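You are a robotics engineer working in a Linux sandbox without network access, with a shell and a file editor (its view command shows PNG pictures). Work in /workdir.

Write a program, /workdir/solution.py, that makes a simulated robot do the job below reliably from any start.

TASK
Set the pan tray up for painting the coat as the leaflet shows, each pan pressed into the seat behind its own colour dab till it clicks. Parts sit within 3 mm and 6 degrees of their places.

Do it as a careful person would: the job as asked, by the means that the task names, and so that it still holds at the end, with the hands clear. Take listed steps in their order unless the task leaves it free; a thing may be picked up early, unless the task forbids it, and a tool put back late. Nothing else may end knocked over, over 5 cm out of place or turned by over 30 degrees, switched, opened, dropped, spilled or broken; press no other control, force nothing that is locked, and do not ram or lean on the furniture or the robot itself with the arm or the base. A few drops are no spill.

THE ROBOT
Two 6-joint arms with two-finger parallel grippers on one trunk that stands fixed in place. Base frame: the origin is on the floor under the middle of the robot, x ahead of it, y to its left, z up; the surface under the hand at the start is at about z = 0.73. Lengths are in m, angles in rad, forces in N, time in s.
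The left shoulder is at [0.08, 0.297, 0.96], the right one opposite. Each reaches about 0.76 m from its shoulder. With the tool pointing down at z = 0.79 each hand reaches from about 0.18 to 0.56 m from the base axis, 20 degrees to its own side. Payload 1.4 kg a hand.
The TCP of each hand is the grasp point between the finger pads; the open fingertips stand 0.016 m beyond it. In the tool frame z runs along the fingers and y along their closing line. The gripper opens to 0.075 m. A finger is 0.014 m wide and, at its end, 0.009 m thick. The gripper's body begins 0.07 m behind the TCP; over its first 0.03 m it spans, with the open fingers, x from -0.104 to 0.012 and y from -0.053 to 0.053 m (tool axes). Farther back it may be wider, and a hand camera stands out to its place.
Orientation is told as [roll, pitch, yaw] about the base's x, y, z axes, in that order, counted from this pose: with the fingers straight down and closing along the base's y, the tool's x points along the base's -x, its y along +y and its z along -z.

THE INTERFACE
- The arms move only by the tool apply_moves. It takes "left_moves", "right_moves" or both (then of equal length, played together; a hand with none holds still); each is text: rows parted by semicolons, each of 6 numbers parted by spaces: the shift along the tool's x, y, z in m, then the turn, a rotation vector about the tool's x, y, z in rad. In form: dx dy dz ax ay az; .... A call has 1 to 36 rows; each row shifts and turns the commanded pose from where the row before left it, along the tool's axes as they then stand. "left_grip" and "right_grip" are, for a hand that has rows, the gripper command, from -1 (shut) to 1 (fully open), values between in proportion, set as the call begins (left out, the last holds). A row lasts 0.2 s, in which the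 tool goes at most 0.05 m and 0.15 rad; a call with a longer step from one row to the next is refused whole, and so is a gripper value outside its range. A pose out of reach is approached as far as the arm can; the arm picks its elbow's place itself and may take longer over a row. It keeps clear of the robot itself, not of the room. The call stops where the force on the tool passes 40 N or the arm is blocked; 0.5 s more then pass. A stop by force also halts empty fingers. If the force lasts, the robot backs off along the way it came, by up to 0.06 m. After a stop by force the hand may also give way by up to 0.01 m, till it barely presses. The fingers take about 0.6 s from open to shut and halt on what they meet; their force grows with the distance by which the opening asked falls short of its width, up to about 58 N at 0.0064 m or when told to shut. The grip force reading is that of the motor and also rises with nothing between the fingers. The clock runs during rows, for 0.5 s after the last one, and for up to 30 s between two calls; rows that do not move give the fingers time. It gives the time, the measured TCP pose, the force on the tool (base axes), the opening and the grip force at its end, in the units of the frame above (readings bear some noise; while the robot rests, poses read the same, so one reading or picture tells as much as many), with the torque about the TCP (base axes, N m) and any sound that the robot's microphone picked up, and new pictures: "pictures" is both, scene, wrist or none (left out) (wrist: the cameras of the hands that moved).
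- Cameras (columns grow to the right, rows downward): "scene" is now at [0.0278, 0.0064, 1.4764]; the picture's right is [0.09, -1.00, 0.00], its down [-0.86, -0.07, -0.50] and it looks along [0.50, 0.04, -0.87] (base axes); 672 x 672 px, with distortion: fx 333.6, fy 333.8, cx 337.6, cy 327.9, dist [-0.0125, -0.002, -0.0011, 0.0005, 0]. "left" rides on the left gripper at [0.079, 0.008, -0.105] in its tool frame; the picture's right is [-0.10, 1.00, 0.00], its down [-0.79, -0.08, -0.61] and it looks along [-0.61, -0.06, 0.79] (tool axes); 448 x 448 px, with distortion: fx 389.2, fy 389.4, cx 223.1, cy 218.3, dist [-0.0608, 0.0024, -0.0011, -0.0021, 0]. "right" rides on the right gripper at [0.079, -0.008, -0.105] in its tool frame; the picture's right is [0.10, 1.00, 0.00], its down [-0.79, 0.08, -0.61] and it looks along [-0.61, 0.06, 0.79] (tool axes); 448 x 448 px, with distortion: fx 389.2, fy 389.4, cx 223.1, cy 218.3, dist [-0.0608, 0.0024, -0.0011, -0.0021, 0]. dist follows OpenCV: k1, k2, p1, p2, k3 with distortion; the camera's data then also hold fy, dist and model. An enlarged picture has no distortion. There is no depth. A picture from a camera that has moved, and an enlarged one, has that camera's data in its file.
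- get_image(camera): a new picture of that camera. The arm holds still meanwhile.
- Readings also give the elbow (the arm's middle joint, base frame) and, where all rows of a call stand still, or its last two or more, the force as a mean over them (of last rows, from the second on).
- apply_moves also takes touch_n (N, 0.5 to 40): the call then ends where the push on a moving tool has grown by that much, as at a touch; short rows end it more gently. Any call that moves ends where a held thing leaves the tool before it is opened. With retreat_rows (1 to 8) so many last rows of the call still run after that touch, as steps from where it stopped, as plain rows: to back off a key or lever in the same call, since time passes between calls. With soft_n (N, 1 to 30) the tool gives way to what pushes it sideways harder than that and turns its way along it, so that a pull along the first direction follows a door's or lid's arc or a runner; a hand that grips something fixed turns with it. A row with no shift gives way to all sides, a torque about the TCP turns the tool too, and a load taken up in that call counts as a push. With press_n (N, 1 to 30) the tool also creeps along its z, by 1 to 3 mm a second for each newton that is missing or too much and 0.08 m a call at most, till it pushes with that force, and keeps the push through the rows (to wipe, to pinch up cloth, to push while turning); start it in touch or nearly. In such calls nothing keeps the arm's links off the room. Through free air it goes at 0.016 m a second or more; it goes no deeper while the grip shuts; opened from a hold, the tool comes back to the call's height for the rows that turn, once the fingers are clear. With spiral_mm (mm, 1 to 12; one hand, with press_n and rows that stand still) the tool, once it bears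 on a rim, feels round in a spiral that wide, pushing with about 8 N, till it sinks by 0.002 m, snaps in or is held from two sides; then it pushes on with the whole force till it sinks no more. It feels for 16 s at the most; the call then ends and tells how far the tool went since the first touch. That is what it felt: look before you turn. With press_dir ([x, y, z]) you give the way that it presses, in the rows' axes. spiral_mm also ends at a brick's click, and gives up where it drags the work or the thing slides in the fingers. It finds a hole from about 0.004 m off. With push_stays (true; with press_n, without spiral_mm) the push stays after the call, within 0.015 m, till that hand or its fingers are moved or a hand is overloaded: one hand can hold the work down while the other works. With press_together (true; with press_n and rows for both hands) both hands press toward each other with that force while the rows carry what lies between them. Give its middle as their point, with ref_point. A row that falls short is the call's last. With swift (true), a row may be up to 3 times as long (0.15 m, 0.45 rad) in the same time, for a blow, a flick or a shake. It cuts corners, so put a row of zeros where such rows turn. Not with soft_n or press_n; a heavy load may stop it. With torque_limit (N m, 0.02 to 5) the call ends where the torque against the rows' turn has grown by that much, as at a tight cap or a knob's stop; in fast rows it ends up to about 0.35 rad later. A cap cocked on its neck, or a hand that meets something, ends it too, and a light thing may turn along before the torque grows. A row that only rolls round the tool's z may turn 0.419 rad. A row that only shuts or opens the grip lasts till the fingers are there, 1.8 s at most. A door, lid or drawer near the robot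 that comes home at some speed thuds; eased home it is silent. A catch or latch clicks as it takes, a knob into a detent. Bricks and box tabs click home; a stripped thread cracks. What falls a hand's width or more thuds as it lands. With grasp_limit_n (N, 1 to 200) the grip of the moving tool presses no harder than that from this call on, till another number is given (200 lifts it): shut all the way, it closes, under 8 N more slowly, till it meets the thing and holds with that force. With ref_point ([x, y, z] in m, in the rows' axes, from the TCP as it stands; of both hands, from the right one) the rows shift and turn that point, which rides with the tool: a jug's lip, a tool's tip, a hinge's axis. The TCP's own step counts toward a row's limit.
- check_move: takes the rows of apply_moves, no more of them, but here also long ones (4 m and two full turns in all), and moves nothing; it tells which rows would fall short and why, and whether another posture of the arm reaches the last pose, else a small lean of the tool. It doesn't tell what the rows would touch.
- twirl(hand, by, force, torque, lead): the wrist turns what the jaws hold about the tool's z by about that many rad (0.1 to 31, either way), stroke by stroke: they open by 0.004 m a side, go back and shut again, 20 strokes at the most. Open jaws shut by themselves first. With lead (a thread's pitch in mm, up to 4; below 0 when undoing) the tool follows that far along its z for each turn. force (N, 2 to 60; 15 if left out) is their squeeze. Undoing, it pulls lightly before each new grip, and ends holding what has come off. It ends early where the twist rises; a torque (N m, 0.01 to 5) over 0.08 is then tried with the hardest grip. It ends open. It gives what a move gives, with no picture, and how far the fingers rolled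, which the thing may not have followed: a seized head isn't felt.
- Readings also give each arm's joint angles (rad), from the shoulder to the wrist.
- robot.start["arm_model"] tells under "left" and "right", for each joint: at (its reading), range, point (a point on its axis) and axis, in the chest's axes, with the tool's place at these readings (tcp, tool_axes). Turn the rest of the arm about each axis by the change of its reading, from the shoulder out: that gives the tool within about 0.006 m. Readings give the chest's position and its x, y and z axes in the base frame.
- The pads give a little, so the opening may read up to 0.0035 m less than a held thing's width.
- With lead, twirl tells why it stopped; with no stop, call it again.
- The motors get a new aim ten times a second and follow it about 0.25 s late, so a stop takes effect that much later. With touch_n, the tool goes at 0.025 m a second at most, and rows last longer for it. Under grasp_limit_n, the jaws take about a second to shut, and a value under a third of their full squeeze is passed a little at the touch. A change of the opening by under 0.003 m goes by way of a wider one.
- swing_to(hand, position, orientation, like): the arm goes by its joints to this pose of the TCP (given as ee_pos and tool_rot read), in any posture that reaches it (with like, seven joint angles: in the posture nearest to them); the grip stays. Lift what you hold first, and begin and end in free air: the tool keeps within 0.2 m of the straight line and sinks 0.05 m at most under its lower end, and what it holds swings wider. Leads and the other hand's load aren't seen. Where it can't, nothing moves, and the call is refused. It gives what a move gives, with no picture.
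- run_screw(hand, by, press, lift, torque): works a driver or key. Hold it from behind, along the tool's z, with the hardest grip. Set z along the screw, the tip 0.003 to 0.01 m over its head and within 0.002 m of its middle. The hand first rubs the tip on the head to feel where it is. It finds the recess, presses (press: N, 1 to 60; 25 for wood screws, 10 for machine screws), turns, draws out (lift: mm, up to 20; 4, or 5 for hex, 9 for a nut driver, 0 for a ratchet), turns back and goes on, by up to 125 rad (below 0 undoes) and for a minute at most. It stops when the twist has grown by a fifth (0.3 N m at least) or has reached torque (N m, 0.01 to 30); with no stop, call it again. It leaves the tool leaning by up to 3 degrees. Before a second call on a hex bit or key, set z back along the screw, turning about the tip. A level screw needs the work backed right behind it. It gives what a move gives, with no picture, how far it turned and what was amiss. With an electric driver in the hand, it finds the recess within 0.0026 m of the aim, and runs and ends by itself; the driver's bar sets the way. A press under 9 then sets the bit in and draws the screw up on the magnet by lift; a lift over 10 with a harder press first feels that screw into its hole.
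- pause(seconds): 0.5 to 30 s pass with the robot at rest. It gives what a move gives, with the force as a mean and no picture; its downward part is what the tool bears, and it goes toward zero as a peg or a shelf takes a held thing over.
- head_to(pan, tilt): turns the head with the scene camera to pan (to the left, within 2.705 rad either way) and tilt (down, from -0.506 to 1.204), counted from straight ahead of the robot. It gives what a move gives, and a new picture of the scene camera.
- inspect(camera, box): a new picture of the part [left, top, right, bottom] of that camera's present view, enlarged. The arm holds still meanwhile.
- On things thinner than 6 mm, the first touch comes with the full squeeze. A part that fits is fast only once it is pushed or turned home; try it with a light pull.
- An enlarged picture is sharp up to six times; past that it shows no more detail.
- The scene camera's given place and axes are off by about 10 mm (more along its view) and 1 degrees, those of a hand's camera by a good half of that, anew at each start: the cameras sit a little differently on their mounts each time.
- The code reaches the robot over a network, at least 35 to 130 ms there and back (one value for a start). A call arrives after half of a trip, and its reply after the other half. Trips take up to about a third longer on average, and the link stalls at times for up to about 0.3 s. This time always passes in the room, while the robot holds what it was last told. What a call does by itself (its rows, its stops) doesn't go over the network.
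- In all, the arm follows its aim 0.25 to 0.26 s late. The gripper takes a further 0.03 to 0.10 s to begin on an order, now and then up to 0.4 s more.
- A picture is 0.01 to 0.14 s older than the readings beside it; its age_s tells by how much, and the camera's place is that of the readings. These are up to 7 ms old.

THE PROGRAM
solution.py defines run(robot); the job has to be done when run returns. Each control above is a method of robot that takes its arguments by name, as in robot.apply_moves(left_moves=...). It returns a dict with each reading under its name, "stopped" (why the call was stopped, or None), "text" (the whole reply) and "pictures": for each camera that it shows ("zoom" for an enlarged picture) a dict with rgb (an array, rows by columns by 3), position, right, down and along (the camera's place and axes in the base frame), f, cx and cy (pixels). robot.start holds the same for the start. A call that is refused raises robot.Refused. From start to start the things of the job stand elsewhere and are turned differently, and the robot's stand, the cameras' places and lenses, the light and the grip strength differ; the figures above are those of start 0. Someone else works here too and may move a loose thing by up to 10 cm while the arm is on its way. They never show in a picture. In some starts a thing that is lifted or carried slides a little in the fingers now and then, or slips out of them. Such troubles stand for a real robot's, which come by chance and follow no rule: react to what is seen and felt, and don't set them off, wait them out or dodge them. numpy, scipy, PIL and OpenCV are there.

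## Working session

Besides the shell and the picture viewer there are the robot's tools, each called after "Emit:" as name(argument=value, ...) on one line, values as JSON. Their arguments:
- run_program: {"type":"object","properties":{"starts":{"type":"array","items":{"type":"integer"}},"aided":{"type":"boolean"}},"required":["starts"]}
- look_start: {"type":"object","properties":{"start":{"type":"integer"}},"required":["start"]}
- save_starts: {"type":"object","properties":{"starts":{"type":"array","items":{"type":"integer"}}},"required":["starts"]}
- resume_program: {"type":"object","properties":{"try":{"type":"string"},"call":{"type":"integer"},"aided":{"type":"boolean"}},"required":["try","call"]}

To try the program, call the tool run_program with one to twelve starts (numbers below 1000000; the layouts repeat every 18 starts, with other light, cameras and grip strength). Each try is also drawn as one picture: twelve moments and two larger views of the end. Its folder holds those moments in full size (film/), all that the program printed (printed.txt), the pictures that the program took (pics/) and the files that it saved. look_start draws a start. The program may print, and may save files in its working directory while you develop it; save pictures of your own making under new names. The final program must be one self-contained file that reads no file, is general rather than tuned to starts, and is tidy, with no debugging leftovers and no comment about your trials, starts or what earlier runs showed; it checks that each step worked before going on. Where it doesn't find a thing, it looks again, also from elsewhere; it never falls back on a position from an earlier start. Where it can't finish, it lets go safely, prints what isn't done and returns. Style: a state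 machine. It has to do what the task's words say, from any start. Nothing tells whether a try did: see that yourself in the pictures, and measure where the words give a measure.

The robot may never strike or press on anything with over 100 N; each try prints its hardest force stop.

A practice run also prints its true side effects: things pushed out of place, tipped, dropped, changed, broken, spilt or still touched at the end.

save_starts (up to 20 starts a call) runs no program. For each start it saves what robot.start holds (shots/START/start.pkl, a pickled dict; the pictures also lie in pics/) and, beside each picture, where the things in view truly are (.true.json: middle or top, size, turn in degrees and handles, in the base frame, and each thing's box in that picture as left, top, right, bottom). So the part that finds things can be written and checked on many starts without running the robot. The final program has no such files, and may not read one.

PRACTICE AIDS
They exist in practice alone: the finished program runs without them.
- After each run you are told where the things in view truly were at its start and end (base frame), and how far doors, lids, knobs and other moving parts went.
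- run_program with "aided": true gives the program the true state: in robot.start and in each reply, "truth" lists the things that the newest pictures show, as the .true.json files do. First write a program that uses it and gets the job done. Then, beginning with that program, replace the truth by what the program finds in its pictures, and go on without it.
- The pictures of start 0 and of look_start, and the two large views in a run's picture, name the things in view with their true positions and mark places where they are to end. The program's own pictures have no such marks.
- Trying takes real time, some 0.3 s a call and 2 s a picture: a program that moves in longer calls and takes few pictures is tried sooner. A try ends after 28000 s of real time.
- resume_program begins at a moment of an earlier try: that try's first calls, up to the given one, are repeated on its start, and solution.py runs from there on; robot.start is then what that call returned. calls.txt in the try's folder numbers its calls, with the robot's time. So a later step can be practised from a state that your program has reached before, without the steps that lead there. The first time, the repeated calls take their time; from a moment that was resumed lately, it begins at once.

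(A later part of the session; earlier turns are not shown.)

Emit:
run_program(starts=[109,110,111,112,113,114,115,116,117,118,119,123])

```text
start 109: the program ran to its end; ended at 1702 s after 1024 calls; force stops 0; side effects: none; picture: runs/028_start109/film.png
truly, at the start (base frame, m): mixing dish middle [0.357, -0.064, 0.744], turned -125.0 degrees; black brush rest middle [0.685, -0.03, 0.75], turned 156.0 degrees; blue sable brush middle [0.426, -0.222, 0.751], turned -180.0 degrees; yellow sable brush middle [0.486, -0.222, 0.751], turned -180.0 degrees; olive green pan middle [0.44, 0.335, 0.745], turned -94.0 degrees; ultramarine blue pan middle [0.42, 0.277, 0.745], turned -90.0 degrees; lemon yellow pan middle [0.42, 0.219, 0.745], turned -90.0 degrees; crimson red pan middle [0.495, 0.335, 0.745], turned -90.0 degrees; chestnut orange pan middle [0.495, 0.277, 0.745], turned -90.0 degrees; rose pink pan middle [0.495, 0.219, 0.745], turned -90.0 degrees; white pan middle [0.59, 0.335, 0.745], turned 177.0 degrees; black pan middle [0.57, 0.277, 0.745], turned -90.0 degrees; violet pan middle [0.57, 0.219, 0.745], turned -90.0 degrees; umber brown pan middle [0.642, 0.352, 0.745], turned 84.0 degrees; pan tray work mat middle [0.54, 0.03, 0.742], turned -90.0 degrees; pan tray middle [0.55, 0.03, 0.755], turned -90.0 degrees
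truly, at the end (base frame, m): steel dipper middle [0.558, -0.068, 0.764], turned 28.0 degrees; steel dipper middle [0.619, -0.068, 0.764], turned 121.0 degrees; mixing dish middle [0.491, -0.068, 0.758], turned -80.0 degrees; black brush rest middle [0.402, 0.051, 0.75], turned 91.0 degrees; blue sable brush middle [0.426, -0.222, 0.751], turned -180.0 degrees; yellow sable brush middle [0.486, -0.222, 0.751], turned -180.0 degrees; olive green pan middle [0.554, 0.064, 0.756], turned -90.0 degrees; ultramarine blue pan middle [0.554, 0.101, 0.756], turned -90.0 degrees; lemon yellow pan middle [0.618, 0.101, 0.756], turned -90.0 degrees; crimson red pan middle [0.618, 0.027, 0.756], turned -90.0 degrees; chestnut orange pan middle [0.618, 0.064, 0.756], turned -90.0 degrees; rose pink pan middle [0.618, -0.01, 0.756], turned 90.0 degrees; white pan middle [0.618, 0.138, 0.756], turned -90.0 degrees; black pan middle [0.554, -0.01, 0.756], turned -90.0 degrees; violet pan middle [0.554, 0.138, 0.756], turned -91.0 degrees; umber brown pan middle [0.554, 0.027, 0.756], turned 90.0 degrees
[59] pan 1 of the back row: it sits badly in the fingers
[143] pan 2 of the back row: the left hand does not get to its aim
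[179] pan 2 of the back row: the left hand does not get to its aim
[471] pan 4 of the front row: it sits badly in the fingers
[897] brush rest: it does not go into its seat
[990] brush rest: the fingers did not close on it
[1018] brush rest: the right hand does not get to its aim
[1024] Not done: brush rest is not in its place.
[1024] Not done: blue brush is not in its place.
[1024] Not done: yellow brush is not in its place.
real 3674 cpu 583 calls 1024 catches 10 pops 2

start 110: the program ran to its end; ended at 927 s after 612 calls; force stops 0; side effects: none; picture: runs/028_start110/film.png
truly, at the start (base frame, m): steel dipper middle [0.495, -0.137, 0.753], turned -16.0 degrees; steel dipper middle [0.614, -0.197, 0.753], turned -90.0 degrees; mixing dish middle [0.34, 0.191, 0.747], turned -50.0 degrees; black brush rest middle [0.727, -0.167, 0.742], turned -85.0 degrees; blue sable brush middle [0.376, -0.122, 0.751], turned -180.0 degrees; yellow sable brush middle [0.436, -0.122, 0.751], turned -180.0 degrees; olive green pan middle [0.37, 0.435, 0.745], turned -90.0 degrees; ultramarine blue pan middle [0.37, 0.377, 0.745], turned -90.0 degrees; lemon yellow pan middle [0.37, 0.319, 0.745], turned -90.0 degrees; crimson red pan middle [0.445, 0.435, 0.745], turned -90.0 degrees; chestnut orange pan middle [0.445, 0.377, 0.745], turned -90.0 degrees; rose pink pan middle [0.445, 0.319, 0.745], turned -90.0 degrees; white pan middle [0.52, 0.435, 0.745], turned -90.0 degrees; black pan middle [0.52, 0.377, 0.745], turned -90.0 degrees; violet pan middle [0.52, 0.319, 0.745], turned -90.0 degrees; umber brown pan middle [0.582, 0.419, 0.745], turned 150.0 degrees
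truly, at the end (base frame, m): steel dipper middle [0.569, 0.032, 0.764], turned 74.0 degrees; steel dipper middle [0.508, 0.033, 0.764], turned -61.0 degrees; mixing dish middle [0.44, 0.032, 0.758], turned -113.0 degrees; black brush rest middle [0.436, 0.183, 0.761], turned 90.0 degrees; blue sable brush middle [0.45, 0.154, 0.77], turned -180.0 degrees; yellow sable brush middle [0.423, 0.153, 0.77], turned -180.0 degrees; olive green pan middle [0.504, 0.164, 0.756], turned 90.0 degrees; ultramarine blue pan middle [0.504, 0.201, 0.756], turned 90.0 degrees; lemon yellow pan middle [0.568, 0.201, 0.756], turned -90.0 degrees; crimson red pan middle [0.568, 0.127, 0.756], turned -90.0 degrees; chestnut orange pan middle [0.568, 0.164, 0.756], turned -90.0 degrees; rose pink pan middle [0.568, 0.09, 0.756], turned -90.0 degrees; white pan middle [0.568, 0.238, 0.756], turned -90.0 degrees; black pan middle [0.504, 0.09, 0.756], turned 90.0 degrees; violet pan middle [0.504, 0.238, 0.756], turned -90.0 degrees; umber brown pan middle [0.504, 0.127, 0.756], turned 90.0 degrees
[565] yellow brush: it does not sit in its seat
real 2151 cpu 245 calls 612 catches 10 pops 0

start 111: the program ran to its end; ended at 1308 s after 857 calls; force stops 0; side effects: none; picture: runs/028_start111/film.png
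truly, at the start (base frame, m): steel dipper middle [0.633, -0.122, 0.753], turned 88.0 degrees; mixing dish middle [0.358, -0.127, 0.744], turned 162.0 degrees; blue sable brush middle [0.426, -0.172, 0.751], turned -180.0 degrees; yellow sable brush middle [0.486, -0.172, 0.751], turned -180.0 degrees; olive green pan middle [0.42, 0.385, 0.745], turned -90.0 degrees; ultramarine blue pan middle [0.42, 0.327, 0.745], turned -90.0 degrees; lemon yellow pan middle [0.42, 0.269, 0.745], turned -90.0 degrees; crimson red pan middle [0.495, 0.385, 0.745], turned -90.0 degrees; chestnut orange pan middle [0.478, 0.331, 0.745], turned -11.0 degrees; rose pink pan middle [0.495, 0.269, 0.745], turned -90.0 degrees; white pan middle [0.582, 0.373, 0.745], turned -134.0 degrees; black pan middle [0.57, 0.327, 0.745], turned -90.0 degrees; violet pan middle [0.57, 0.269, 0.745], turned -90.0 degrees; umber brown pan middle [0.645, 0.385, 0.745], turned -90.0 degrees; pan tray work mat middle [0.54, 0.08, 0.742], turned -90.0 degrees; pan tray middle [0.55, 0.08, 0.755], turned -90.0 degrees
truly, at the end (base frame, m): steel dipper middle [0.559, -0.017, 0.764], turned 59.0 degrees; steel dipper middle [0.619, -0.017, 0.764], turned 47.0 degrees; mixing dish middle [0.491, -0.018, 0.758], turned -122.0 degrees; black brush rest middle [0.487, 0.133, 0.761], turned -90.0 degrees; blue sable brush middle [0.501, 0.105, 0.77], turned 0.0 degrees; yellow sable brush middle [0.473, 0.105, 0.77], turned 0.0 degrees; olive green pan middle [0.555, 0.114, 0.756], turned -90.0 degrees; ultramarine blue pan middle [0.555, 0.151, 0.756], turned -90.0 degrees; lemon yellow pan middle [0.619, 0.151, 0.756], turned -90.0 degrees; crimson red pan middle [0.619, 0.077, 0.756], turned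 -90.0 degrees; chestnut orange pan middle [0.619, 0.114, 0.756], turned -90.0 degrees; rose pink pan middle [0.619, 0.04, 0.756], turned -91.0 degrees; white pan middle [0.619, 0.188, 0.756], turned -90.0 degrees; black pan middle [0.555, 0.04, 0.756], turned -90.0 degrees; violet pan middle [0.555, 0.188, 0.756], turned -90.0 degrees; umber brown pan middle [0.555, 0.077, 0.756], turned -90.0 degrees
[397] back dipper: the hand's camera does not make out the tray
[482] front dipper: the hand's camera does not make out the tray
[726] yellow brush: the hand's camera does not make out the tray
[787] yellow brush: the hand's camera does not make out the tray
real 2864 cpu 352 calls 857 catches 10 pops 2

start 112: the program ran to its end; ended at 1088 s after 714 calls; force stops 0; side effects: none; picture: runs/028_start112/film.png
truly, at the start (base frame, m): mixing dish middle [0.577, -0.28, 0.747], turned -4.0 degrees; black brush rest middle [0.408, -0.086, 0.75], turned -52.0 degrees; blue sable brush middle [0.426, -0.272, 0.751], turned -180.0 degrees; yellow sable brush middle [0.486, -0.272, 0.751], turned -180.0 degrees; olive green pan middle [0.42, 0.285, 0.745], turned -90.0 degrees; ultramarine blue pan middle [0.42, 0.227, 0.745], turned -90.0 degrees; lemon yellow pan middle [0.407, 0.17, 0.745], turned -169.0 degrees; crimson red pan middle [0.495, 0.285, 0.745], turned -90.0 degrees; chestnut orange pan middle [0.495, 0.227, 0.745], turned -90.0 degrees; rose pink pan middle [0.51, 0.162, 0.745], turned -157.0 degrees; white pan middle [0.57, 0.285, 0.745], turned -90.0 degrees; black pan middle [0.57, 0.227, 0.745], turned -90.0 degrees; violet pan middle [0.584, 0.162, 0.745], turned -49.0 degrees; umber brown pan middle [0.655, 0.269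, 0.745], turned -76.0 degrees; pan tray work mat middle [0.54, -0.02, 0.742], turned -90.0 degrees; pan tray middle [0.55, -0.02, 0.755], turned -90.0 degrees
truly, at the end (base frame, m): steel dipper middle [0.619, -0.117, 0.764], turned 36.0 degrees; steel dipper middle [0.559, -0.117, 0.764], turned -124.0 degrees; mixing dish middle [0.491, -0.118, 0.758], turned 9.0 degrees; black brush rest middle [0.486, 0.032, 0.761], turned 90.0 degrees; blue sable brush middle [0.501, 0.005, 0.77], turned 0.0 degrees; yellow sable brush middle [0.472, 0.005, 0.77], turned 0.0 degrees; olive green pan middle [0.554, 0.014, 0.756], turned -90.0 degrees; ultramarine blue pan middle [0.554, 0.051, 0.756], turned -90.0 degrees; lemon yellow pan middle [0.618, 0.051, 0.756], turned -90.0 degrees; crimson red pan middle [0.618, -0.023, 0.756], turned 90.0 degrees; chestnut orange pan middle [0.618, 0.014, 0.756], turned -90.0 degrees; rose pink pan middle [0.618, -0.06, 0.756], turned 90.0 degrees; white pan middle [0.618, 0.088, 0.756], turned -91.0 degrees; black pan middle [0.554, -0.06, 0.756], turned 90.0 degrees; violet pan middle [0.554, 0.088, 0.756], turned -90.0 degrees; umber brown pan middle [0.554, -0.023, 0.756], turned -90.0 degrees
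[364] pan 5 of the front row: the right hand does not get to its aim
[411] pan 5 of the front row: it does not sit in its seat
real 2479 cpu 293 calls 714 catches 10 pops 0

start 113: the program ran to its end; ended at 944 s after 630 calls; force stops 0; side effects: none; picture: runs/028_start113/film.png
truly, at the start (base frame, m): steel dipper middle [0.363, -0.085, 0.751], turned -172.0 degrees; mixing dish middle [0.586, -0.115, 0.747], turned -40.0 degrees; blue sable brush middle [0.426, -0.172, 0.751], turned 180.0 degrees; yellow sable brush middle [0.486, -0.172, 0.751], turned 180.0 degrees; olive green pan middle [0.42, 0.385, 0.745], turned -90.0 degrees; ultramarine blue pan middle [0.419, 0.336, 0.745], turned 31.0 degrees; lemon yellow pan middle [0.42, 0.269, 0.745], turned -90.0 degrees; crimson red pan middle [0.495, 0.385, 0.745], turned -90.0 degrees; chestnut orange pan middle [0.495, 0.327, 0.745], turned -90.0 degrees; rose pink pan middle [0.495, 0.269, 0.745], turned -90.0 degrees; white pan middle [0.57, 0.385, 0.745], turned -90.0 degrees; black pan middle [0.585, 0.322, 0.745], turned 147.0 degrees; violet pan middle [0.57, 0.269, 0.745], turned -90.0 degrees; umber brown pan middle [0.657, 0.397, 0.745], turned -26.0 degrees; pan tray middle [0.55, 0.08, 0.755], turned -90.0 degrees; pan tray work mat middle [0.54, 0.08, 0.742], turned -90.0 degrees
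truly, at the end (base frame, m): steel dipper middle [0.619, -0.018, 0.764], turned 99.0 degrees; steel dipper middle [0.559, -0.018, 0.764], turned 68.0 degrees; mixing dish middle [0.491, -0.018, 0.758], turned -18.0 degrees; black brush rest middle [0.487, 0.133, 0.761], turned -90.0 degrees; blue sable brush middle [0.501, 0.105, 0.77], turned 180.0 degrees; yellow sable brush middle [0.473, 0.105, 0.77], turned -1.0 degrees; olive green pan middle [0.554, 0.114, 0.756], turned -90.0 degrees; ultramarine blue pan middle [0.554, 0.151, 0.756], turned 90.0 degrees; lemon yellow pan middle [0.618, 0.151, 0.756], turned -90.0 degrees; crimson red pan middle [0.618, 0.077, 0.756], turned -90.0 degrees; chestnut orange pan middle [0.618, 0.114, 0.756], turned -90.0 degrees; rose pink pan middle [0.618, 0.04, 0.756], turned -90.0 degrees; white pan middle [0.618, 0.188, 0.756], turned -91.0 degrees; black pan middle [0.554, 0.04, 0.756], turned 90.0 degrees; violet pan middle [0.554, 0.188, 0.756], turned -90.0 degrees; umber brown pan middle [0.554, 0.077, 0.756], turned 90.0 degrees
real 2260 cpu 268 calls 630 catches 10 pops 0

start 114: the program ran to its end; ended at 976 s after 655 calls; force stops 0; side effects: none; picture: runs/028_start114/film.png
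truly, at the start (base frame, m): steel dipper middle [0.327, -0.02, 0.753], turned 159.0 degrees; steel dipper middle [0.607, -0.123, 0.753], turned 18.0 degrees; mixing dish middle [0.309, -0.178, 0.745], turned 150.0 degrees; blue sable brush middle [0.376, -0.172, 0.751], turned 180.0 degrees; yellow sable brush middle [0.436, -0.172, 0.751], turned 180.0 degrees; olive green pan middle [0.37, 0.385, 0.745], turned -90.0 degrees; ultramarine blue pan middle [0.37, 0.327, 0.745], turned -90.0 degrees; lemon yellow pan middle [0.37, 0.269, 0.745], turned -90.0 degrees; crimson red pan middle [0.445, 0.385, 0.745], turned -90.0 degrees; chestnut orange pan middle [0.445, 0.327, 0.745], turned -90.0 degrees; rose pink pan middle [0.445, 0.269, 0.745], turned -90.0 degrees; white pan middle [0.52, 0.385, 0.745], turned -90.0 degrees; black pan middle [0.533, 0.34, 0.745], turned 92.0 degrees; violet pan middle [0.53, 0.255, 0.745], turned 43.0 degrees; umber brown pan middle [0.6, 0.365, 0.745], turned 120.0 degrees; pan tray work mat middle [0.49, 0.08, 0.742], turned -90.0 degrees
truly, at the end (base frame, m): steel dipper middle [0.509, -0.018, 0.764], turned 72.0 degrees; steel dipper middle [0.569, -0.018, 0.764], turned 31.0 degrees; mixing dish middle [0.441, -0.017, 0.758], turned -139.0 degrees; black brush rest middle [0.437, 0.133, 0.761], turned 90.0 degrees; blue sable brush middle [0.451, 0.105, 0.77], turned -1.0 degrees; yellow sable brush middle [0.423, 0.103, 0.77], turned -1.0 degrees; olive green pan middle [0.504, 0.114, 0.756], turned 90.0 degrees; ultramarine blue pan middle [0.504, 0.151, 0.756], turned 90.0 degrees; lemon yellow pan middle [0.568, 0.151, 0.756], turned -90.0 degrees; crimson red pan middle [0.568, 0.077, 0.756], turned -90.0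 degrees; chestnut orange pan middle [0.568, 0.114, 0.756], turned -90.0 degrees; rose pink pan middle [0.568, 0.04, 0.756], turned -90.0 degrees; white pan middle [0.568, 0.188, 0.756], turned -90.0 degrees; black pan middle [0.504, 0.04, 0.756], turned 90.0 degrees; violet pan middle [0.504, 0.188, 0.756], turned -90.0 degrees; umber brown pan middle [0.504, 0.077, 0.756], turned 90.0 degrees
[608] yellow brush: it does not sit in its seat
real 2274 cpu 256 calls 655 catches 10 pops 1

start 115: the program ran to its end; ended at 1211 s after 433 calls; force stops 0; side effects: none; picture: runs/028_start115/film.png
truly, at the start (base frame, m): steel dipper middle [0.498, -0.336, 0.749], turned -67.0 degrees; steel dipper middle [0.493, -0.221, 0.753], turned 47.0 degrees; mixing dish middle [0.399, -0.184, 0.747], turned 64.0 degrees; black brush rest middle [0.294, -0.34, 0.746], turned 141.0 degrees; blue sable brush middle [0.276, -0.222, 0.751], turned 180.0 degrees; yellow sable brush middle [0.336, -0.222, 0.751], turned 180.0 degrees; olive green pan middle [0.27, 0.335, 0.745], turned -90.0 degrees; ultramarine blue pan middle [0.263, 0.288, 0.745], turned 127.0 degrees; lemon yellow pan middle [0.27, 0.219, 0.745], turned -90.0 degrees; crimson red pan middle [0.345, 0.335, 0.745], turned -90.0 degrees; chestnut orange pan middle [0.345, 0.277, 0.745], turned -90.0 degrees; rose pink pan middle [0.345, 0.219, 0.745], turned -90.0 degrees; white pan middle [0.42, 0.335, 0.745], turned -90.0 degrees; black pan middle [0.42, 0.277, 0.745], turned -90.0 degrees; violet pan middle [0.42, 0.219, 0.745], turned -90.0 degrees; umber brown pan middle [0.5, 0.353, 0.745], turned 51.0 degrees
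truly, at the end (base frame, m): steel dipper middle [0.498, -0.337, 0.749], turned -67.0 degrees; steel dipper middle [0.468, -0.068, 0.764], turned 62.0 degrees; mixing dish middle [0.34, -0.067, 0.758], turned -68.0 degrees; black brush rest middle [0.294, -0.341, 0.746], turned 140.0 degrees; blue sable brush middle [0.276, -0.222, 0.751], turned 180.0 degrees; yellow sable brush middle [0.336, -0.222, 0.751], turned 180.0 degrees; olive green pan middle [0.404, 0.064, 0.756], turned -90.0 degrees; ultramarine blue pan middle [0.252, 0.297, 0.75], turned -177.0 degrees; lemon yellow pan middle [0.468, 0.101, 0.756], turned -90.0 degrees; crimson red pan middle [0.468, 0.027, 0.756], turned 90.0 degrees; chestnut orange pan middle [0.468, 0.064, 0.756], turned -90.0 degrees; rose pink pan middle [0.468, -0.01, 0.756], turned -90.0 degrees; white pan middle [0.468, 0.138, 0.756], turned -90.0 degrees; black pan middle [0.404, -0.01, 0.756], turned -90.0 degrees; violet pan middle [0.42, 0.219, 0.745], turned -90.0 degrees; umber brown pan middle [0.5, 0.353, 0.745], turned 51.0 degrees
[180] pan 1 of the front row: no hand can get hold of it
[182] pan 1 of the front row: no hand can get hold of it
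[184] pan 1 of the front row: no hand can get hold of it
[186] pan 2 of the front row: no hand can get hold of it
[188] pan 2 of the front row: no hand can get hold of it
[190] pan 2 of the front row: no hand can get hold of it
[192] pan 2 of the front row: no hand can get hold of it
[230] pan 4 of the front row: no hand can get hold of it
[232] pan 4 of the front row: no hand can get hold of it
[234] pan 4 of the front row: no hand can get hold of it
[330] front dipper: no hand can get hold of it
[335] front dipper: no hand can get hold of it
[406] brush rest: no hand can get hold of it
[423] brush rest: no hand can get hold of it
[433] Not done: pan 1 of the front row is not in its place.
[433] Not done: pan 2 of the front row is not in its place.
[433] Not done: pan 4 of the front row is not in its place.
[433] Not done: front dipper is not in its place.
[433] Not done: brush rest is not in its place.
[433] Not done: blue brush is not in its place.
[433] Not done: yellow brush is not in its place.
real 2653 cpu 638 calls 433 catches 7 pops 0

start 116: the program ran to its end; ended at 1077 s after 708 calls; force stops 0; side effects: none; picture: runs/028_start116/film.png
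truly, at the start (base frame, m): steel dipper middle [0.293, -0.107, 0.753], turned 134.0 degrees; mixing dish middle [0.276, -0.194, 0.747], turned -170.0 degrees; black brush rest middle [0.453, -0.267, 0.75], turned 48.0 degrees; blue sable brush middle [0.326, -0.272, 0.751], turned 180.0 degrees; yellow sable brush middle [0.386, -0.272, 0.751], turned 180.0 degrees; olive green pan middle [0.32, 0.285, 0.745], turned -90.0 degrees; ultramarine blue pan middle [0.34, 0.239, 0.745], turned -22.0 degrees; lemon yellow pan middle [0.32, 0.169, 0.745], turned -90.0 degrees; crimson red pan middle [0.395, 0.285, 0.745], turned -90.0 degrees; chestnut orange pan middle [0.395, 0.227, 0.745], turned -90.0 degrees; rose pink pan middle [0.395, 0.169, 0.745], turned -90.0 degrees; white pan middle [0.453, 0.285, 0.745], turned -120.0 degrees; black pan middle [0.47, 0.227, 0.745], turned -90.0 degrees; violet pan middle [0.457, 0.163, 0.745], turned -40.0 degrees; umber brown pan middle [0.545, 0.285, 0.745], turned -90.0 degrees; pan tray middle [0.45, -0.02, 0.755], turned -90.0 degrees
truly, at the end (base frame, m): steel dipper middle [0.518, -0.117, 0.764], turned -87.0 degrees; steel dipper middle [0.459, -0.118, 0.764], turned 179.0 degrees; mixing dish middle [0.391, -0.118, 0.758], turned -98.0 degrees; black brush rest middle [0.386, 0.032, 0.761], turned 90.0 degrees; blue sable brush middle [0.401, 0.005, 0.77], turned -179.0 degrees; yellow sable brush middle [0.372, 0.005, 0.77], turned -179.0 degrees; olive green pan middle [0.454, 0.014, 0.756], turned -90.0 degrees; ultramarine blue pan middle [0.454, 0.051, 0.756], turned -90.0 degrees; lemon yellow pan middle [0.518, 0.051, 0.756], turned -90.0 degrees; crimson red pan middle [0.518, -0.023, 0.756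], turned 90.0 degrees; chestnut orange pan middle [0.518, 0.014, 0.756], turned -90.0 degrees; rose pink pan middle [0.518, -0.06, 0.756], turned 90.0 degrees; white pan middle [0.518, 0.088, 0.756], turned -91.0 degrees; black pan middle [0.454, -0.06, 0.756], turned -90.0 degrees; violet pan middle [0.454, 0.088, 0.756], turned -91.0 degrees; umber brown pan middle [0.454, -0.023, 0.756], turned -90.0 degrees
[84] pan 2 of the back row: it does not sit in its seat
real 2519 cpu 323 calls 708 catches 10 pops 1

start 117: the program ran to its end; ended at 937 s after 581 calls; force stops 0; side effects: none; picture: runs/028_start117/film.png
truly, at the start (base frame, m): mixing dish middle [0.514, -0.134, 0.747], turned -19.0 degrees; black brush rest middle [0.482, -0.264, 0.75], turned 12.0 degrees; blue sable brush middle [0.326, -0.172, 0.751], turned 180.0 degrees; yellow sable brush middle [0.386, -0.172, 0.751], turned 180.0 degrees; olive green pan middle [0.32, 0.385, 0.745], turned -90.0 degrees; ultramarine blue pan middle [0.32, 0.327, 0.745], turned -90.0 degrees; lemon yellow pan middle [0.32, 0.269, 0.745], turned -90.0 degrees; crimson red pan middle [0.395, 0.385, 0.745], turned -90.0 degrees; chestnut orange pan middle [0.395, 0.327, 0.745], turned -90.0 degrees; rose pink pan middle [0.41, 0.282, 0.745], turned 103.0 degrees; white pan middle [0.47, 0.385, 0.745], turned -90.0 degrees; black pan middle [0.484, 0.345, 0.745], turned 83.0 degrees; violet pan middle [0.47, 0.269, 0.745], turned -90.0 degrees; pan tray middle [0.45, 0.08, 0.755], turned -90.0 degrees; pan tray work mat middle [0.44, 0.08, 0.742], turned -90.0 degrees
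truly, at the end (base frame, m): steel dipper middle [0.518, -0.017, 0.764], turned -42.0 degrees; steel dipper middle [0.458, -0.017, 0.764], turned -92.0 degrees; mixing dish middle [0.39, -0.017, 0.758], turned -9.0 degrees; black brush rest middle [0.387, 0.133, 0.761], turned -90.0 degrees; blue sable brush middle [0.401, 0.105, 0.77], turned -178.0 degrees; yellow sable brush middle [0.373, 0.106, 0.77], turned -176.0 degrees; olive green pan middle [0.454, 0.114, 0.756], turned 90.0 degrees; ultramarine blue pan middle [0.454, 0.151, 0.756], turned 90.0 degrees; lemon yellow pan middle [0.518, 0.151, 0.756], turned -90.0 degrees; crimson red pan middle [0.518, 0.077, 0.756], turned 90.0 degrees; chestnut orange pan middle [0.518, 0.114, 0.756], turned 90.0 degrees; rose pink pan middle [0.518, 0.04, 0.756], turned 90.0 degrees; white pan middle [0.518, 0.188, 0.756], turned 90.0 degrees; black pan middle [0.454, 0.04, 0.756], turned -90.0 degrees; violet pan middle [0.454, 0.188, 0.756], turned -91.0 degrees; umber brown pan middle [0.454, 0.077, 0.756], turned -90.0 degrees
real 2162 cpu 240 calls 581 catches 10 pops 0

start 118: the program ran to its end; ended at 1110 s after 755 calls; force stops 0; side effects: none; picture: runs/028_start118/film.png
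truly, at the start (base frame, m): steel dipper middle [0.505, -0.439, 0.745], turned 32.0 degrees; mixing dish middle [0.304, -0.248, 0.744], turned -92.0 degrees; blue sable brush middle [0.376, -0.272, 0.751], turned -180.0 degrees; yellow sable brush middle [0.436, -0.272, 0.751], turned -180.0 degrees; olive green pan middle [0.37, 0.285, 0.745], turned -90.0 degrees; ultramarine blue pan middle [0.37, 0.227, 0.745], turned -90.0 degrees; lemon yellow pan middle [0.37, 0.169, 0.745], turned -90.0 degrees; crimson red pan middle [0.445, 0.285, 0.745], turned -90.0 degrees; chestnut orange pan middle [0.431, 0.218, 0.745], turned 158.0 degrees; rose pink pan middle [0.445, 0.169, 0.745], turned -90.0 degrees; white pan middle [0.52, 0.285, 0.745], turned -90.0 degrees; black pan middle [0.52, 0.227, 0.745], turned -90.0 degrees; violet pan middle [0.531, 0.179, 0.745], turned -52.0 degrees; umber brown pan middle [0.613, 0.277, 0.745], turned 38.0 degrees; pan tray middle [0.5, -0.02, 0.755], turned -90.0 degrees; pan tray work mat middle [0.49, -0.02, 0.742], turned -90.0 degrees
truly, at the end (base frame, m): steel dipper middle [0.569, -0.117, 0.764], turned 93.0 degrees; steel dipper middle [0.509, -0.118, 0.764], turned 145.0 degrees; mixing dish middle [0.441, -0.117, 0.758], turned -27.0 degrees; black brush rest middle [0.436, 0.033, 0.761], turned 90.0 degrees; blue sable brush middle [0.45, 0.005, 0.77], turned -1.0 degrees; yellow sable brush middle [0.423, 0.006, 0.77], turned -174.0 degrees; olive green pan middle [0.504, 0.014, 0.756], turned -90.0 degrees; ultramarine blue pan middle [0.504, 0.051, 0.756], turned -90.0 degrees; lemon yellow pan middle [0.568, 0.051, 0.756], turned -90.0 degrees; crimson red pan middle [0.568, -0.023, 0.756], turned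 90.0 degrees; chestnut orange pan middle [0.568, 0.014, 0.756], turned 90.0 degrees; rose pink pan middle [0.568, -0.06, 0.756], turned 90.0 degrees; white pan middle [0.568, 0.088, 0.756], turned -90.0 degrees; black pan middle [0.504, -0.06, 0.756], turned -90.0 degrees; violet pan middle [0.504, 0.088, 0.756], turned -91.0 degrees; umber brown pan middle [0.504, -0.023, 0.756], turned 90.0 degrees
real 2577 cpu 320 calls 755 catches 10 pops 2

start 119: the program ran to its end; ended at 747 s after 529 calls; force stops 0; side effects: none; picture: runs/028_start119/film.png
truly, at the start (base frame, m): steel dipper middle [0.355, -0.067, 0.749], turned -158.0 degrees; steel dipper middle [0.356, -0.26, 0.749], turned -42.0 degrees; mixing dish middle [0.555, -0.174, 0.747], turned -150.0 degrees; blue sable brush middle [0.426, -0.222, 0.751], turned -180.0 degrees; yellow sable brush middle [0.486, -0.222, 0.751], turned -180.0 degrees; olive green pan middle [0.42, 0.335, 0.745], turned -90.0 degrees; ultramarine blue pan middle [0.415, 0.286, 0.745], turned 160.0 degrees; lemon yellow pan middle [0.402, 0.22, 0.745], turned 152.0 degrees; crimson red pan middle [0.495, 0.335, 0.745], turned -90.0 degrees; chestnut orange pan middle [0.495, 0.277, 0.745], turned -90.0 degrees; rose pink pan middle [0.495, 0.219, 0.745], turned -90.0 degrees; white pan middle [0.559, 0.355, 0.745], turned -104.0 degrees; black pan middle [0.57, 0.277, 0.745], turned -90.0 degrees; violet pan middle [0.558, 0.229, 0.745], turned -71.0 degrees; umber brown pan middle [0.645, 0.335, 0.745], turned -90.0 degrees; pan tray work mat middle [0.54, 0.03, 0.742], turned -90.0 degrees
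truly, at the end (base frame, m): steel dipper middle [0.619, -0.068, 0.764], turned 100.0 degrees; steel dipper middle [0.559, -0.067, 0.764], turned -109.0 degrees; mixing dish middle [0.491, -0.067, 0.758], turned -148.0 degrees; black brush rest middle [0.487, 0.083, 0.761], turned 90.0 degrees; blue sable brush middle [0.501, 0.054, 0.77], turned -1.0 degrees; yellow sable brush middle [0.473, 0.056, 0.77], turned -1.0 degrees; olive green pan middle [0.554, 0.064, 0.756], turned -90.0 degrees; ultramarine blue pan middle [0.554, 0.101, 0.756], turned 90.0 degrees; lemon yellow pan middle [0.618, 0.101, 0.756], turned 90.0 degrees; crimson red pan middle [0.618, 0.027, 0.756], turned -90.0 degrees; chestnut orange pan middle [0.618, 0.064, 0.756], turned -90.0 degrees; rose pink pan middle [0.618, -0.01, 0.756], turned -90.0 degrees; white pan middle [0.618, 0.138, 0.756], turned -90.0 degrees; black pan middle [0.554, -0.01, 0.756], turned -90.0 degrees; violet pan middle [0.554, 0.138, 0.756], turned -90.0 degrees; umber brown pan middle [0.554, 0.027, 0.756], turned -90.0 degrees
real 1756 cpu 199 calls 529 catches 10 pops 1

start 123: the program ran to its end; ended at 985 s after 659 calls; force stops 0; side effects: none; picture: runs/028_start123/film.png
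truly, at the start (base frame, m): mixing dish middle [0.608, -0.202, 0.747], turned -81.0 degrees; black brush rest middle [0.397, -0.095, 0.75], turned 64.0 degrees; blue sable brush middle [0.426, -0.222, 0.751], turned -180.0 degrees; yellow sable brush middle [0.486, -0.222, 0.751], turned -180.0 degrees; olive green pan middle [0.42, 0.335, 0.745], turned -90.0 degrees; ultramarine blue pan middle [0.42, 0.277, 0.745], turned -90.0 degrees; lemon yellow pan middle [0.417, 0.207, 0.745], turned 53.0 degrees; crimson red pan middle [0.495, 0.335, 0.745], turned -90.0 degrees; chestnut orange pan middle [0.475, 0.275, 0.745], turned 52.0 degrees; rose pink pan middle [0.495, 0.219, 0.745], turned -90.0 degrees; white pan middle [0.551, 0.335, 0.745], turned -148.0 degrees; black pan middle [0.57, 0.277, 0.745], turned -90.0 degrees; violet pan middle [0.57, 0.219, 0.745], turned -90.0 degrees; umber brown pan middle [0.645, 0.335, 0.745], turned -90.0 degrees; pan tray work mat middle [0.54, 0.03, 0.742], turned -90.0 degrees; pan tray middle [0.55, 0.03, 0.755], turned -90.0 degrees
truly, at the end (base frame, m): steel dipper middle [0.619, -0.068, 0.764], turned 50.0 degrees; steel dipper middle [0.558, -0.067, 0.764], turned -21.0 degrees; mixing dish middle [0.491, -0.068, 0.758], turned -87.0 degrees; black brush rest middle [0.487, 0.083, 0.761], turned 90.0 degrees; blue sable brush middle [0.5, 0.054, 0.77], turned 0.0 degrees; yellow sable brush middle [0.473, 0.055, 0.77], turned -175.0 degrees; olive green pan middle [0.554, 0.064, 0.756], turned -90.0 degrees; ultramarine blue pan middle [0.554, 0.101, 0.756], turned -90.0 degrees; lemon yellow pan middle [0.618, 0.101, 0.756], turned 90.0 degrees; crimson red pan middle [0.618, 0.027, 0.756], turned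 -90.0 degrees; chestnut orange pan middle [0.618, 0.064, 0.756], turned 90.0 degrees; rose pink pan middle [0.618, -0.01, 0.756], turned 90.0 degrees; white pan middle [0.618, 0.138, 0.756], turned -90.0 degrees; black pan middle [0.554, -0.01, 0.756], turned -90.0 degrees; violet pan middle [0.554, 0.138, 0.756], turned -90.0 degrees; umber brown pan middle [0.554, 0.027, 0.756], turned -90.0 degrees
real 2306 cpu 248 calls 659 catches 10 pops 0
```

```bash
cd /workdir; grep -n "==\|PRINT\|survey\|seek\|start\|mount" runs/028_start115/trace.txt | cut -c1-200 | head -60; ls runs/028_start115/ov_*survey* runs/028_start115/ov_*start*| head -30
```

```text
1:[5 t6.6] start tray [371.98   5.47] missing [] doubted []
5:[7 t43.4]   mount [-2.41  7.16  4.95]
8:[10 t58.9]   mount [-4.14 -1.64 -2.89]
9:[10 t58.9] == pan 1 of the back row at [397. 290. 745.] tilt 0: left c2.8 w24/38 lean 0,0 slack 51,35 
11:[15 t71.0] survey tray [371.98   5.47] missing ['pan 1 of the front row', 'pan 2 of the front row', 'front dipper'] doubted []
12:[15 t71.0] == pan 1 of the back row at [397. 290. 745.] tilt 1: left c2.8 w24/38 lean 1,0 slack 51,35 
25:[44 t119.4] == pan 2 of the back row at [254. 180. 745.] tilt 0: left c3.3 w34/48 lean 0,0 slack 33,35 
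38:[69 t153.4] == pan 3 of the back row at [326. 235. 745.] tilt 1: left c3.4 w34/48 lean 1,0 slack 42,30 
51:[95 t185.7] == pan 4 of the back row at [327. 289. 745.] tilt 1: left c4.6 w34/48 lean 11,10 slack 26,37 
64:[126 t236.1] == pan 5 of the back row at [325. 181. 745.] tilt 1: left c5.3 w34/48 lean 10,10 slack 42,19 
99:[180 t295.9] survey tray [371.98   5.47] missing ['front dipper'] doubted []
101:[180 t295.9] PRINT pan 1 of the front row: no hand can get hold of it
103:[182 t295.9] survey tray [371.98   5.47] missing [] doubted []
105:[182 t295.9] PRINT pan 1 of the front row: no hand can get hold of it
107:[184 t295.9] survey tray [371.98   5.47] missing [] doubted []
109:[184 t295.9] PRINT pan 1 of the front row: no hand can get hold of it
111:[186 t295.9] survey tray [371.98   5.47] missing [] doubted []
113:[186 t295.9] PRINT pan 2 of the front row: no hand can get hold of it
115:[188 t295.9] survey tray [371.98   5.47] missing [] doubted []
117:[188 t295.9] PRINT pan 2 of the front row: no hand can get hold of it
119:[190 t295.9] survey tray [371.98   5.47] missing [] doubted []
121:[190 t295.9] PRINT pan 2 of the front row: no hand can get hold of it
123:[192 t295.9] survey tray [371.98   5.47] missing [] doubted []
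125:[192 t295.9] PRINT pan 2 of the front row: no hand can get hold of it
127:[194 t295.9] survey tray [371.98   5.47] missing [] doubted []
128:[194 t295.9] == pan 3 of the front row at [256. 288. 745.] tilt 3: left c2.9 w24/38 lean 3,0 slack 29,39 
141:[225 t464.1] == pan 4 of the front row at [ 636. -137.  737.] tilt 1: right c18.5 w34/48 lean 40,40 slack 53,46 via [330. 206. 745.]
143:[230 t478.0] survey tray [371.98   5.47] missing [] doubted []
145:[230 t478.0] PRINT pan 4 of the front row: no hand can get hold of it
147:[232 t478.0] survey tray [371.98   5.47] missing [] doubted []
149:[232 t478.0] PRINT pan 4 of the front row: no hand can get hold of it
151:[234 t478.0] survey tray [371.98   5.47] missing [] doubted []
153:[234 t478.0] PRINT pan 4 of the front row: no hand can get hold of it
155:[236 t478.0] survey tray [371.98   5.47] missing [] doubted []
156:[236 t478.0] == pan 5 of the front row at [399. 236. 745.] tilt 4: left c2.9 w24/38 lean 4,0 slack 46,29 
169:[266 t592.0] == back dipper at [ 459. -229.  753.] tilt 2: right c1.3 w38/52 lean 2,0 slack 47,39 
171:[271 t602.0] survey tray [371.98   5.47] missing [] doubted []
172:[271 t602.0] == back dipper at [ 459. -229.  753.] tilt 2: right c1.3 w38/52 lean 2,0 slack 47,39 
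188:[310 t675.6] == front dipper at [619.  61. 745.] tilt 1: left c13.8 w38/52 lean 39,40 slack 44,13 via [ 489. -177.  753.]
190:[315 t691.8] survey tray [371.98   5.47] missing [] doubted ['back dipper']
195:[318 t722.8] == front dipper at [622.  44. 745.] tilt 1: left c13.8 w38/52 lean 39,40 slack 33,13 via [ 489. -177.  753.]
197:[320 t729.9] == front dipper at [622.  44. 745.] tilt 0: left c13.7 w4/20 lean 21,15 slack 14,47 via [390. 205. 753.]
199:[322 t741.9] == front dipper at [622.  44. 745.] tilt 0: left c14.1 w4/24 lean 25,0 slack 22,50 via [390. 205. 753.]
201:[328 t765.9] survey tray [371.98   5.47] missing [] doubted ['back dipper']
207:[330 t794.0] PRINT front dipper: no hand can get hold of it
209:[333 t804.1] survey tray [371.98   5.47] missing [] doubted ['back dipper']
215:[335 t822.5] PRINT front dipper: no hand can get hold of it
217:[338 t831.9] survey tray [371.98   5.47] missing [] doubted ['back dipper']
222:[340 t849.5] == mixing dish at [ 370. -195.  747.] tilt 1: right c3.1 w52/66 lean 1,0 slack 53,54 
224:[345 t864.3] survey tray [371.98   5.47] missing [] doubted ['back dipper']
229:[347 t897.8] == mixing dish at [ 442. -160.  747.] tilt 3: right c3.1 w52/66 lean 3,0 slack 44,54 
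243:[379 t950.2] == brush rest at [ 267. -333.  750.] tilt 5: right c1.6 w8/22 lean 5,0 slack 24,35 
245:[384 t962.7] survey tray [371.98   5.47] missing [] doubted ['back dipper', 'mixing dish']
254:[388 t986.0] == brush rest at [ 267. -333.  750.] tilt 5: right c1.5 w8/22 lean 5,0 slack 24,35 
256:[393 t997.8] survey tray [371.98   5.47] missing [] doubted ['back dipper', 'mixing dish']
265:[397 t1033.5] == brush rest at [ 268. -333.  750.] tilt 3: right c1.4 w8/22 lean 3,0 slack 26,35 
267:[402 t1045.1] survey tray [373.34   4.12] missing [] doubted ['back dipper', 'mixing dish']
277:[406 t1074.6] PRINT brush rest: no hand can get hold of it
279:[410 t1084.8] survey tray [373.34   4.12] missing [] doubted ['back dipper', 'mixing dish']
288:[414 t1114.2] == brush rest at [ 344. -570.  742.] tilt 0: right c1.4 w8/22 lean 0,0 slack 44,35 
runs/028_start115/ov_0005_start0.jpg
runs/028_start115/ov_0005_start1.jpg
runs/028_start115/ov_0015_survey0.jpg
runs/028_start115/ov_0015_survey1.jpg
runs/028_start115/ov_0180_survey0.jpg
runs/028_start115/ov_0180_survey1.jpg
runs/028_start115/ov_0182_survey0.jpg
runs/028_start115/ov_0182_survey1.jpg
runs/028_start115/ov_0184_survey0.jpg
runs/028_start115/ov_0184_survey1.jpg
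runs/028_start115/ov_0186_survey0.jpg
runs/028_start115/ov_0186_survey1.jpg
runs/028_start115/ov_0188_survey0.jpg
runs/028_start115/ov_0188_survey1.jpg
runs/028_start115/ov_0190_survey0.jpg
runs/028_start115/ov_0190_survey1.jpg
runs/028_start115/ov_0192_survey0.jpg
runs/028_start115/ov_0192_survey1.jpg
runs/028_start115/ov_0194_survey0.jpg
runs/028_start115/ov_0194_survey1.jpg
runs/028_start115/ov_0230_survey0.jpg
runs/028_start115/ov_0230_survey1.jpg
runs/028_start115/ov_0232_survey0.jpg
runs/028_start115/ov_0232_survey1.jpg
runs/028_start115/ov_0234_survey0.jpg
runs/028_start115/ov_0234_survey1.jpg
runs/028_start115/ov_0236_survey0.jpg
runs/028_start115/ov_0236_survey1.jpg
runs/028_start115/ov_0271_survey0.jpg
runs/028_start115/ov_0271_survey1.jpg
```

```bash
cd /workdir; head -12 runs/028_start115/trace.txt | cut -c1-200; cd runs/028_start115; python3 - <<'EOF'
import cv2,numpy as np
ims=[cv2.resize(cv2.imread(f),None,fx=.5,fy=.5,interpolation=cv2.INTER_AREA) for f in ('ov_0005_start0.jpg','ov_0005_start1.jpg','ov_0015_survey0.jpg','ov_0015_survey1.jpg')]
cv2.imwrite('/tmp/a.png',np.vstack([np.hstack(ims[:2]),np.hstack(ims[2:])]))
EOF
```

```text
[5 t6.6] start tray [371.98   5.47] missing [] doubted []
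[5 t6.6]   choose
[7 t43.4]   bearing 0.62 d [0. 0. 0. 0. 0. 0.] 
[7 t43.4]   bearing 0.94 d [-26.3 -32.3  -3.3  -0.3   2.2  -1.1] 
[7 t43.4]   mount [-2.41  7.16  4.95]
[7 t43.4]   choose
[10 t58.9]   bearing 0.94 d [-23.8 -18.7  -1.9   2.6  -0.4  -0.6] 
[10 t58.9]   mount [-4.14 -1.64 -2.89]
[10 t58.9] == pan 1 of the back row at [397. 290. 745.] tilt 0: left c2.8 w24/38 lean 0,0 slack 51,35 
[12 t66.1]   spot 0.98 d [0. 0. 0. 0. 0. 0.] err [-25.4 -26.5  -3.1   2.6  -0.4  -0.6]
[15 t71.0] survey tray [371.98   5.47] missing ['pan 1 of the front row', 'pan 2 of the front row', 'front dipper'] doubted []
[15 t71.0] == pan 1 of the back row at [397. 290. 745.] tilt 1: left c2.8 w24/38 lean 1,0 slack 51,35 
```

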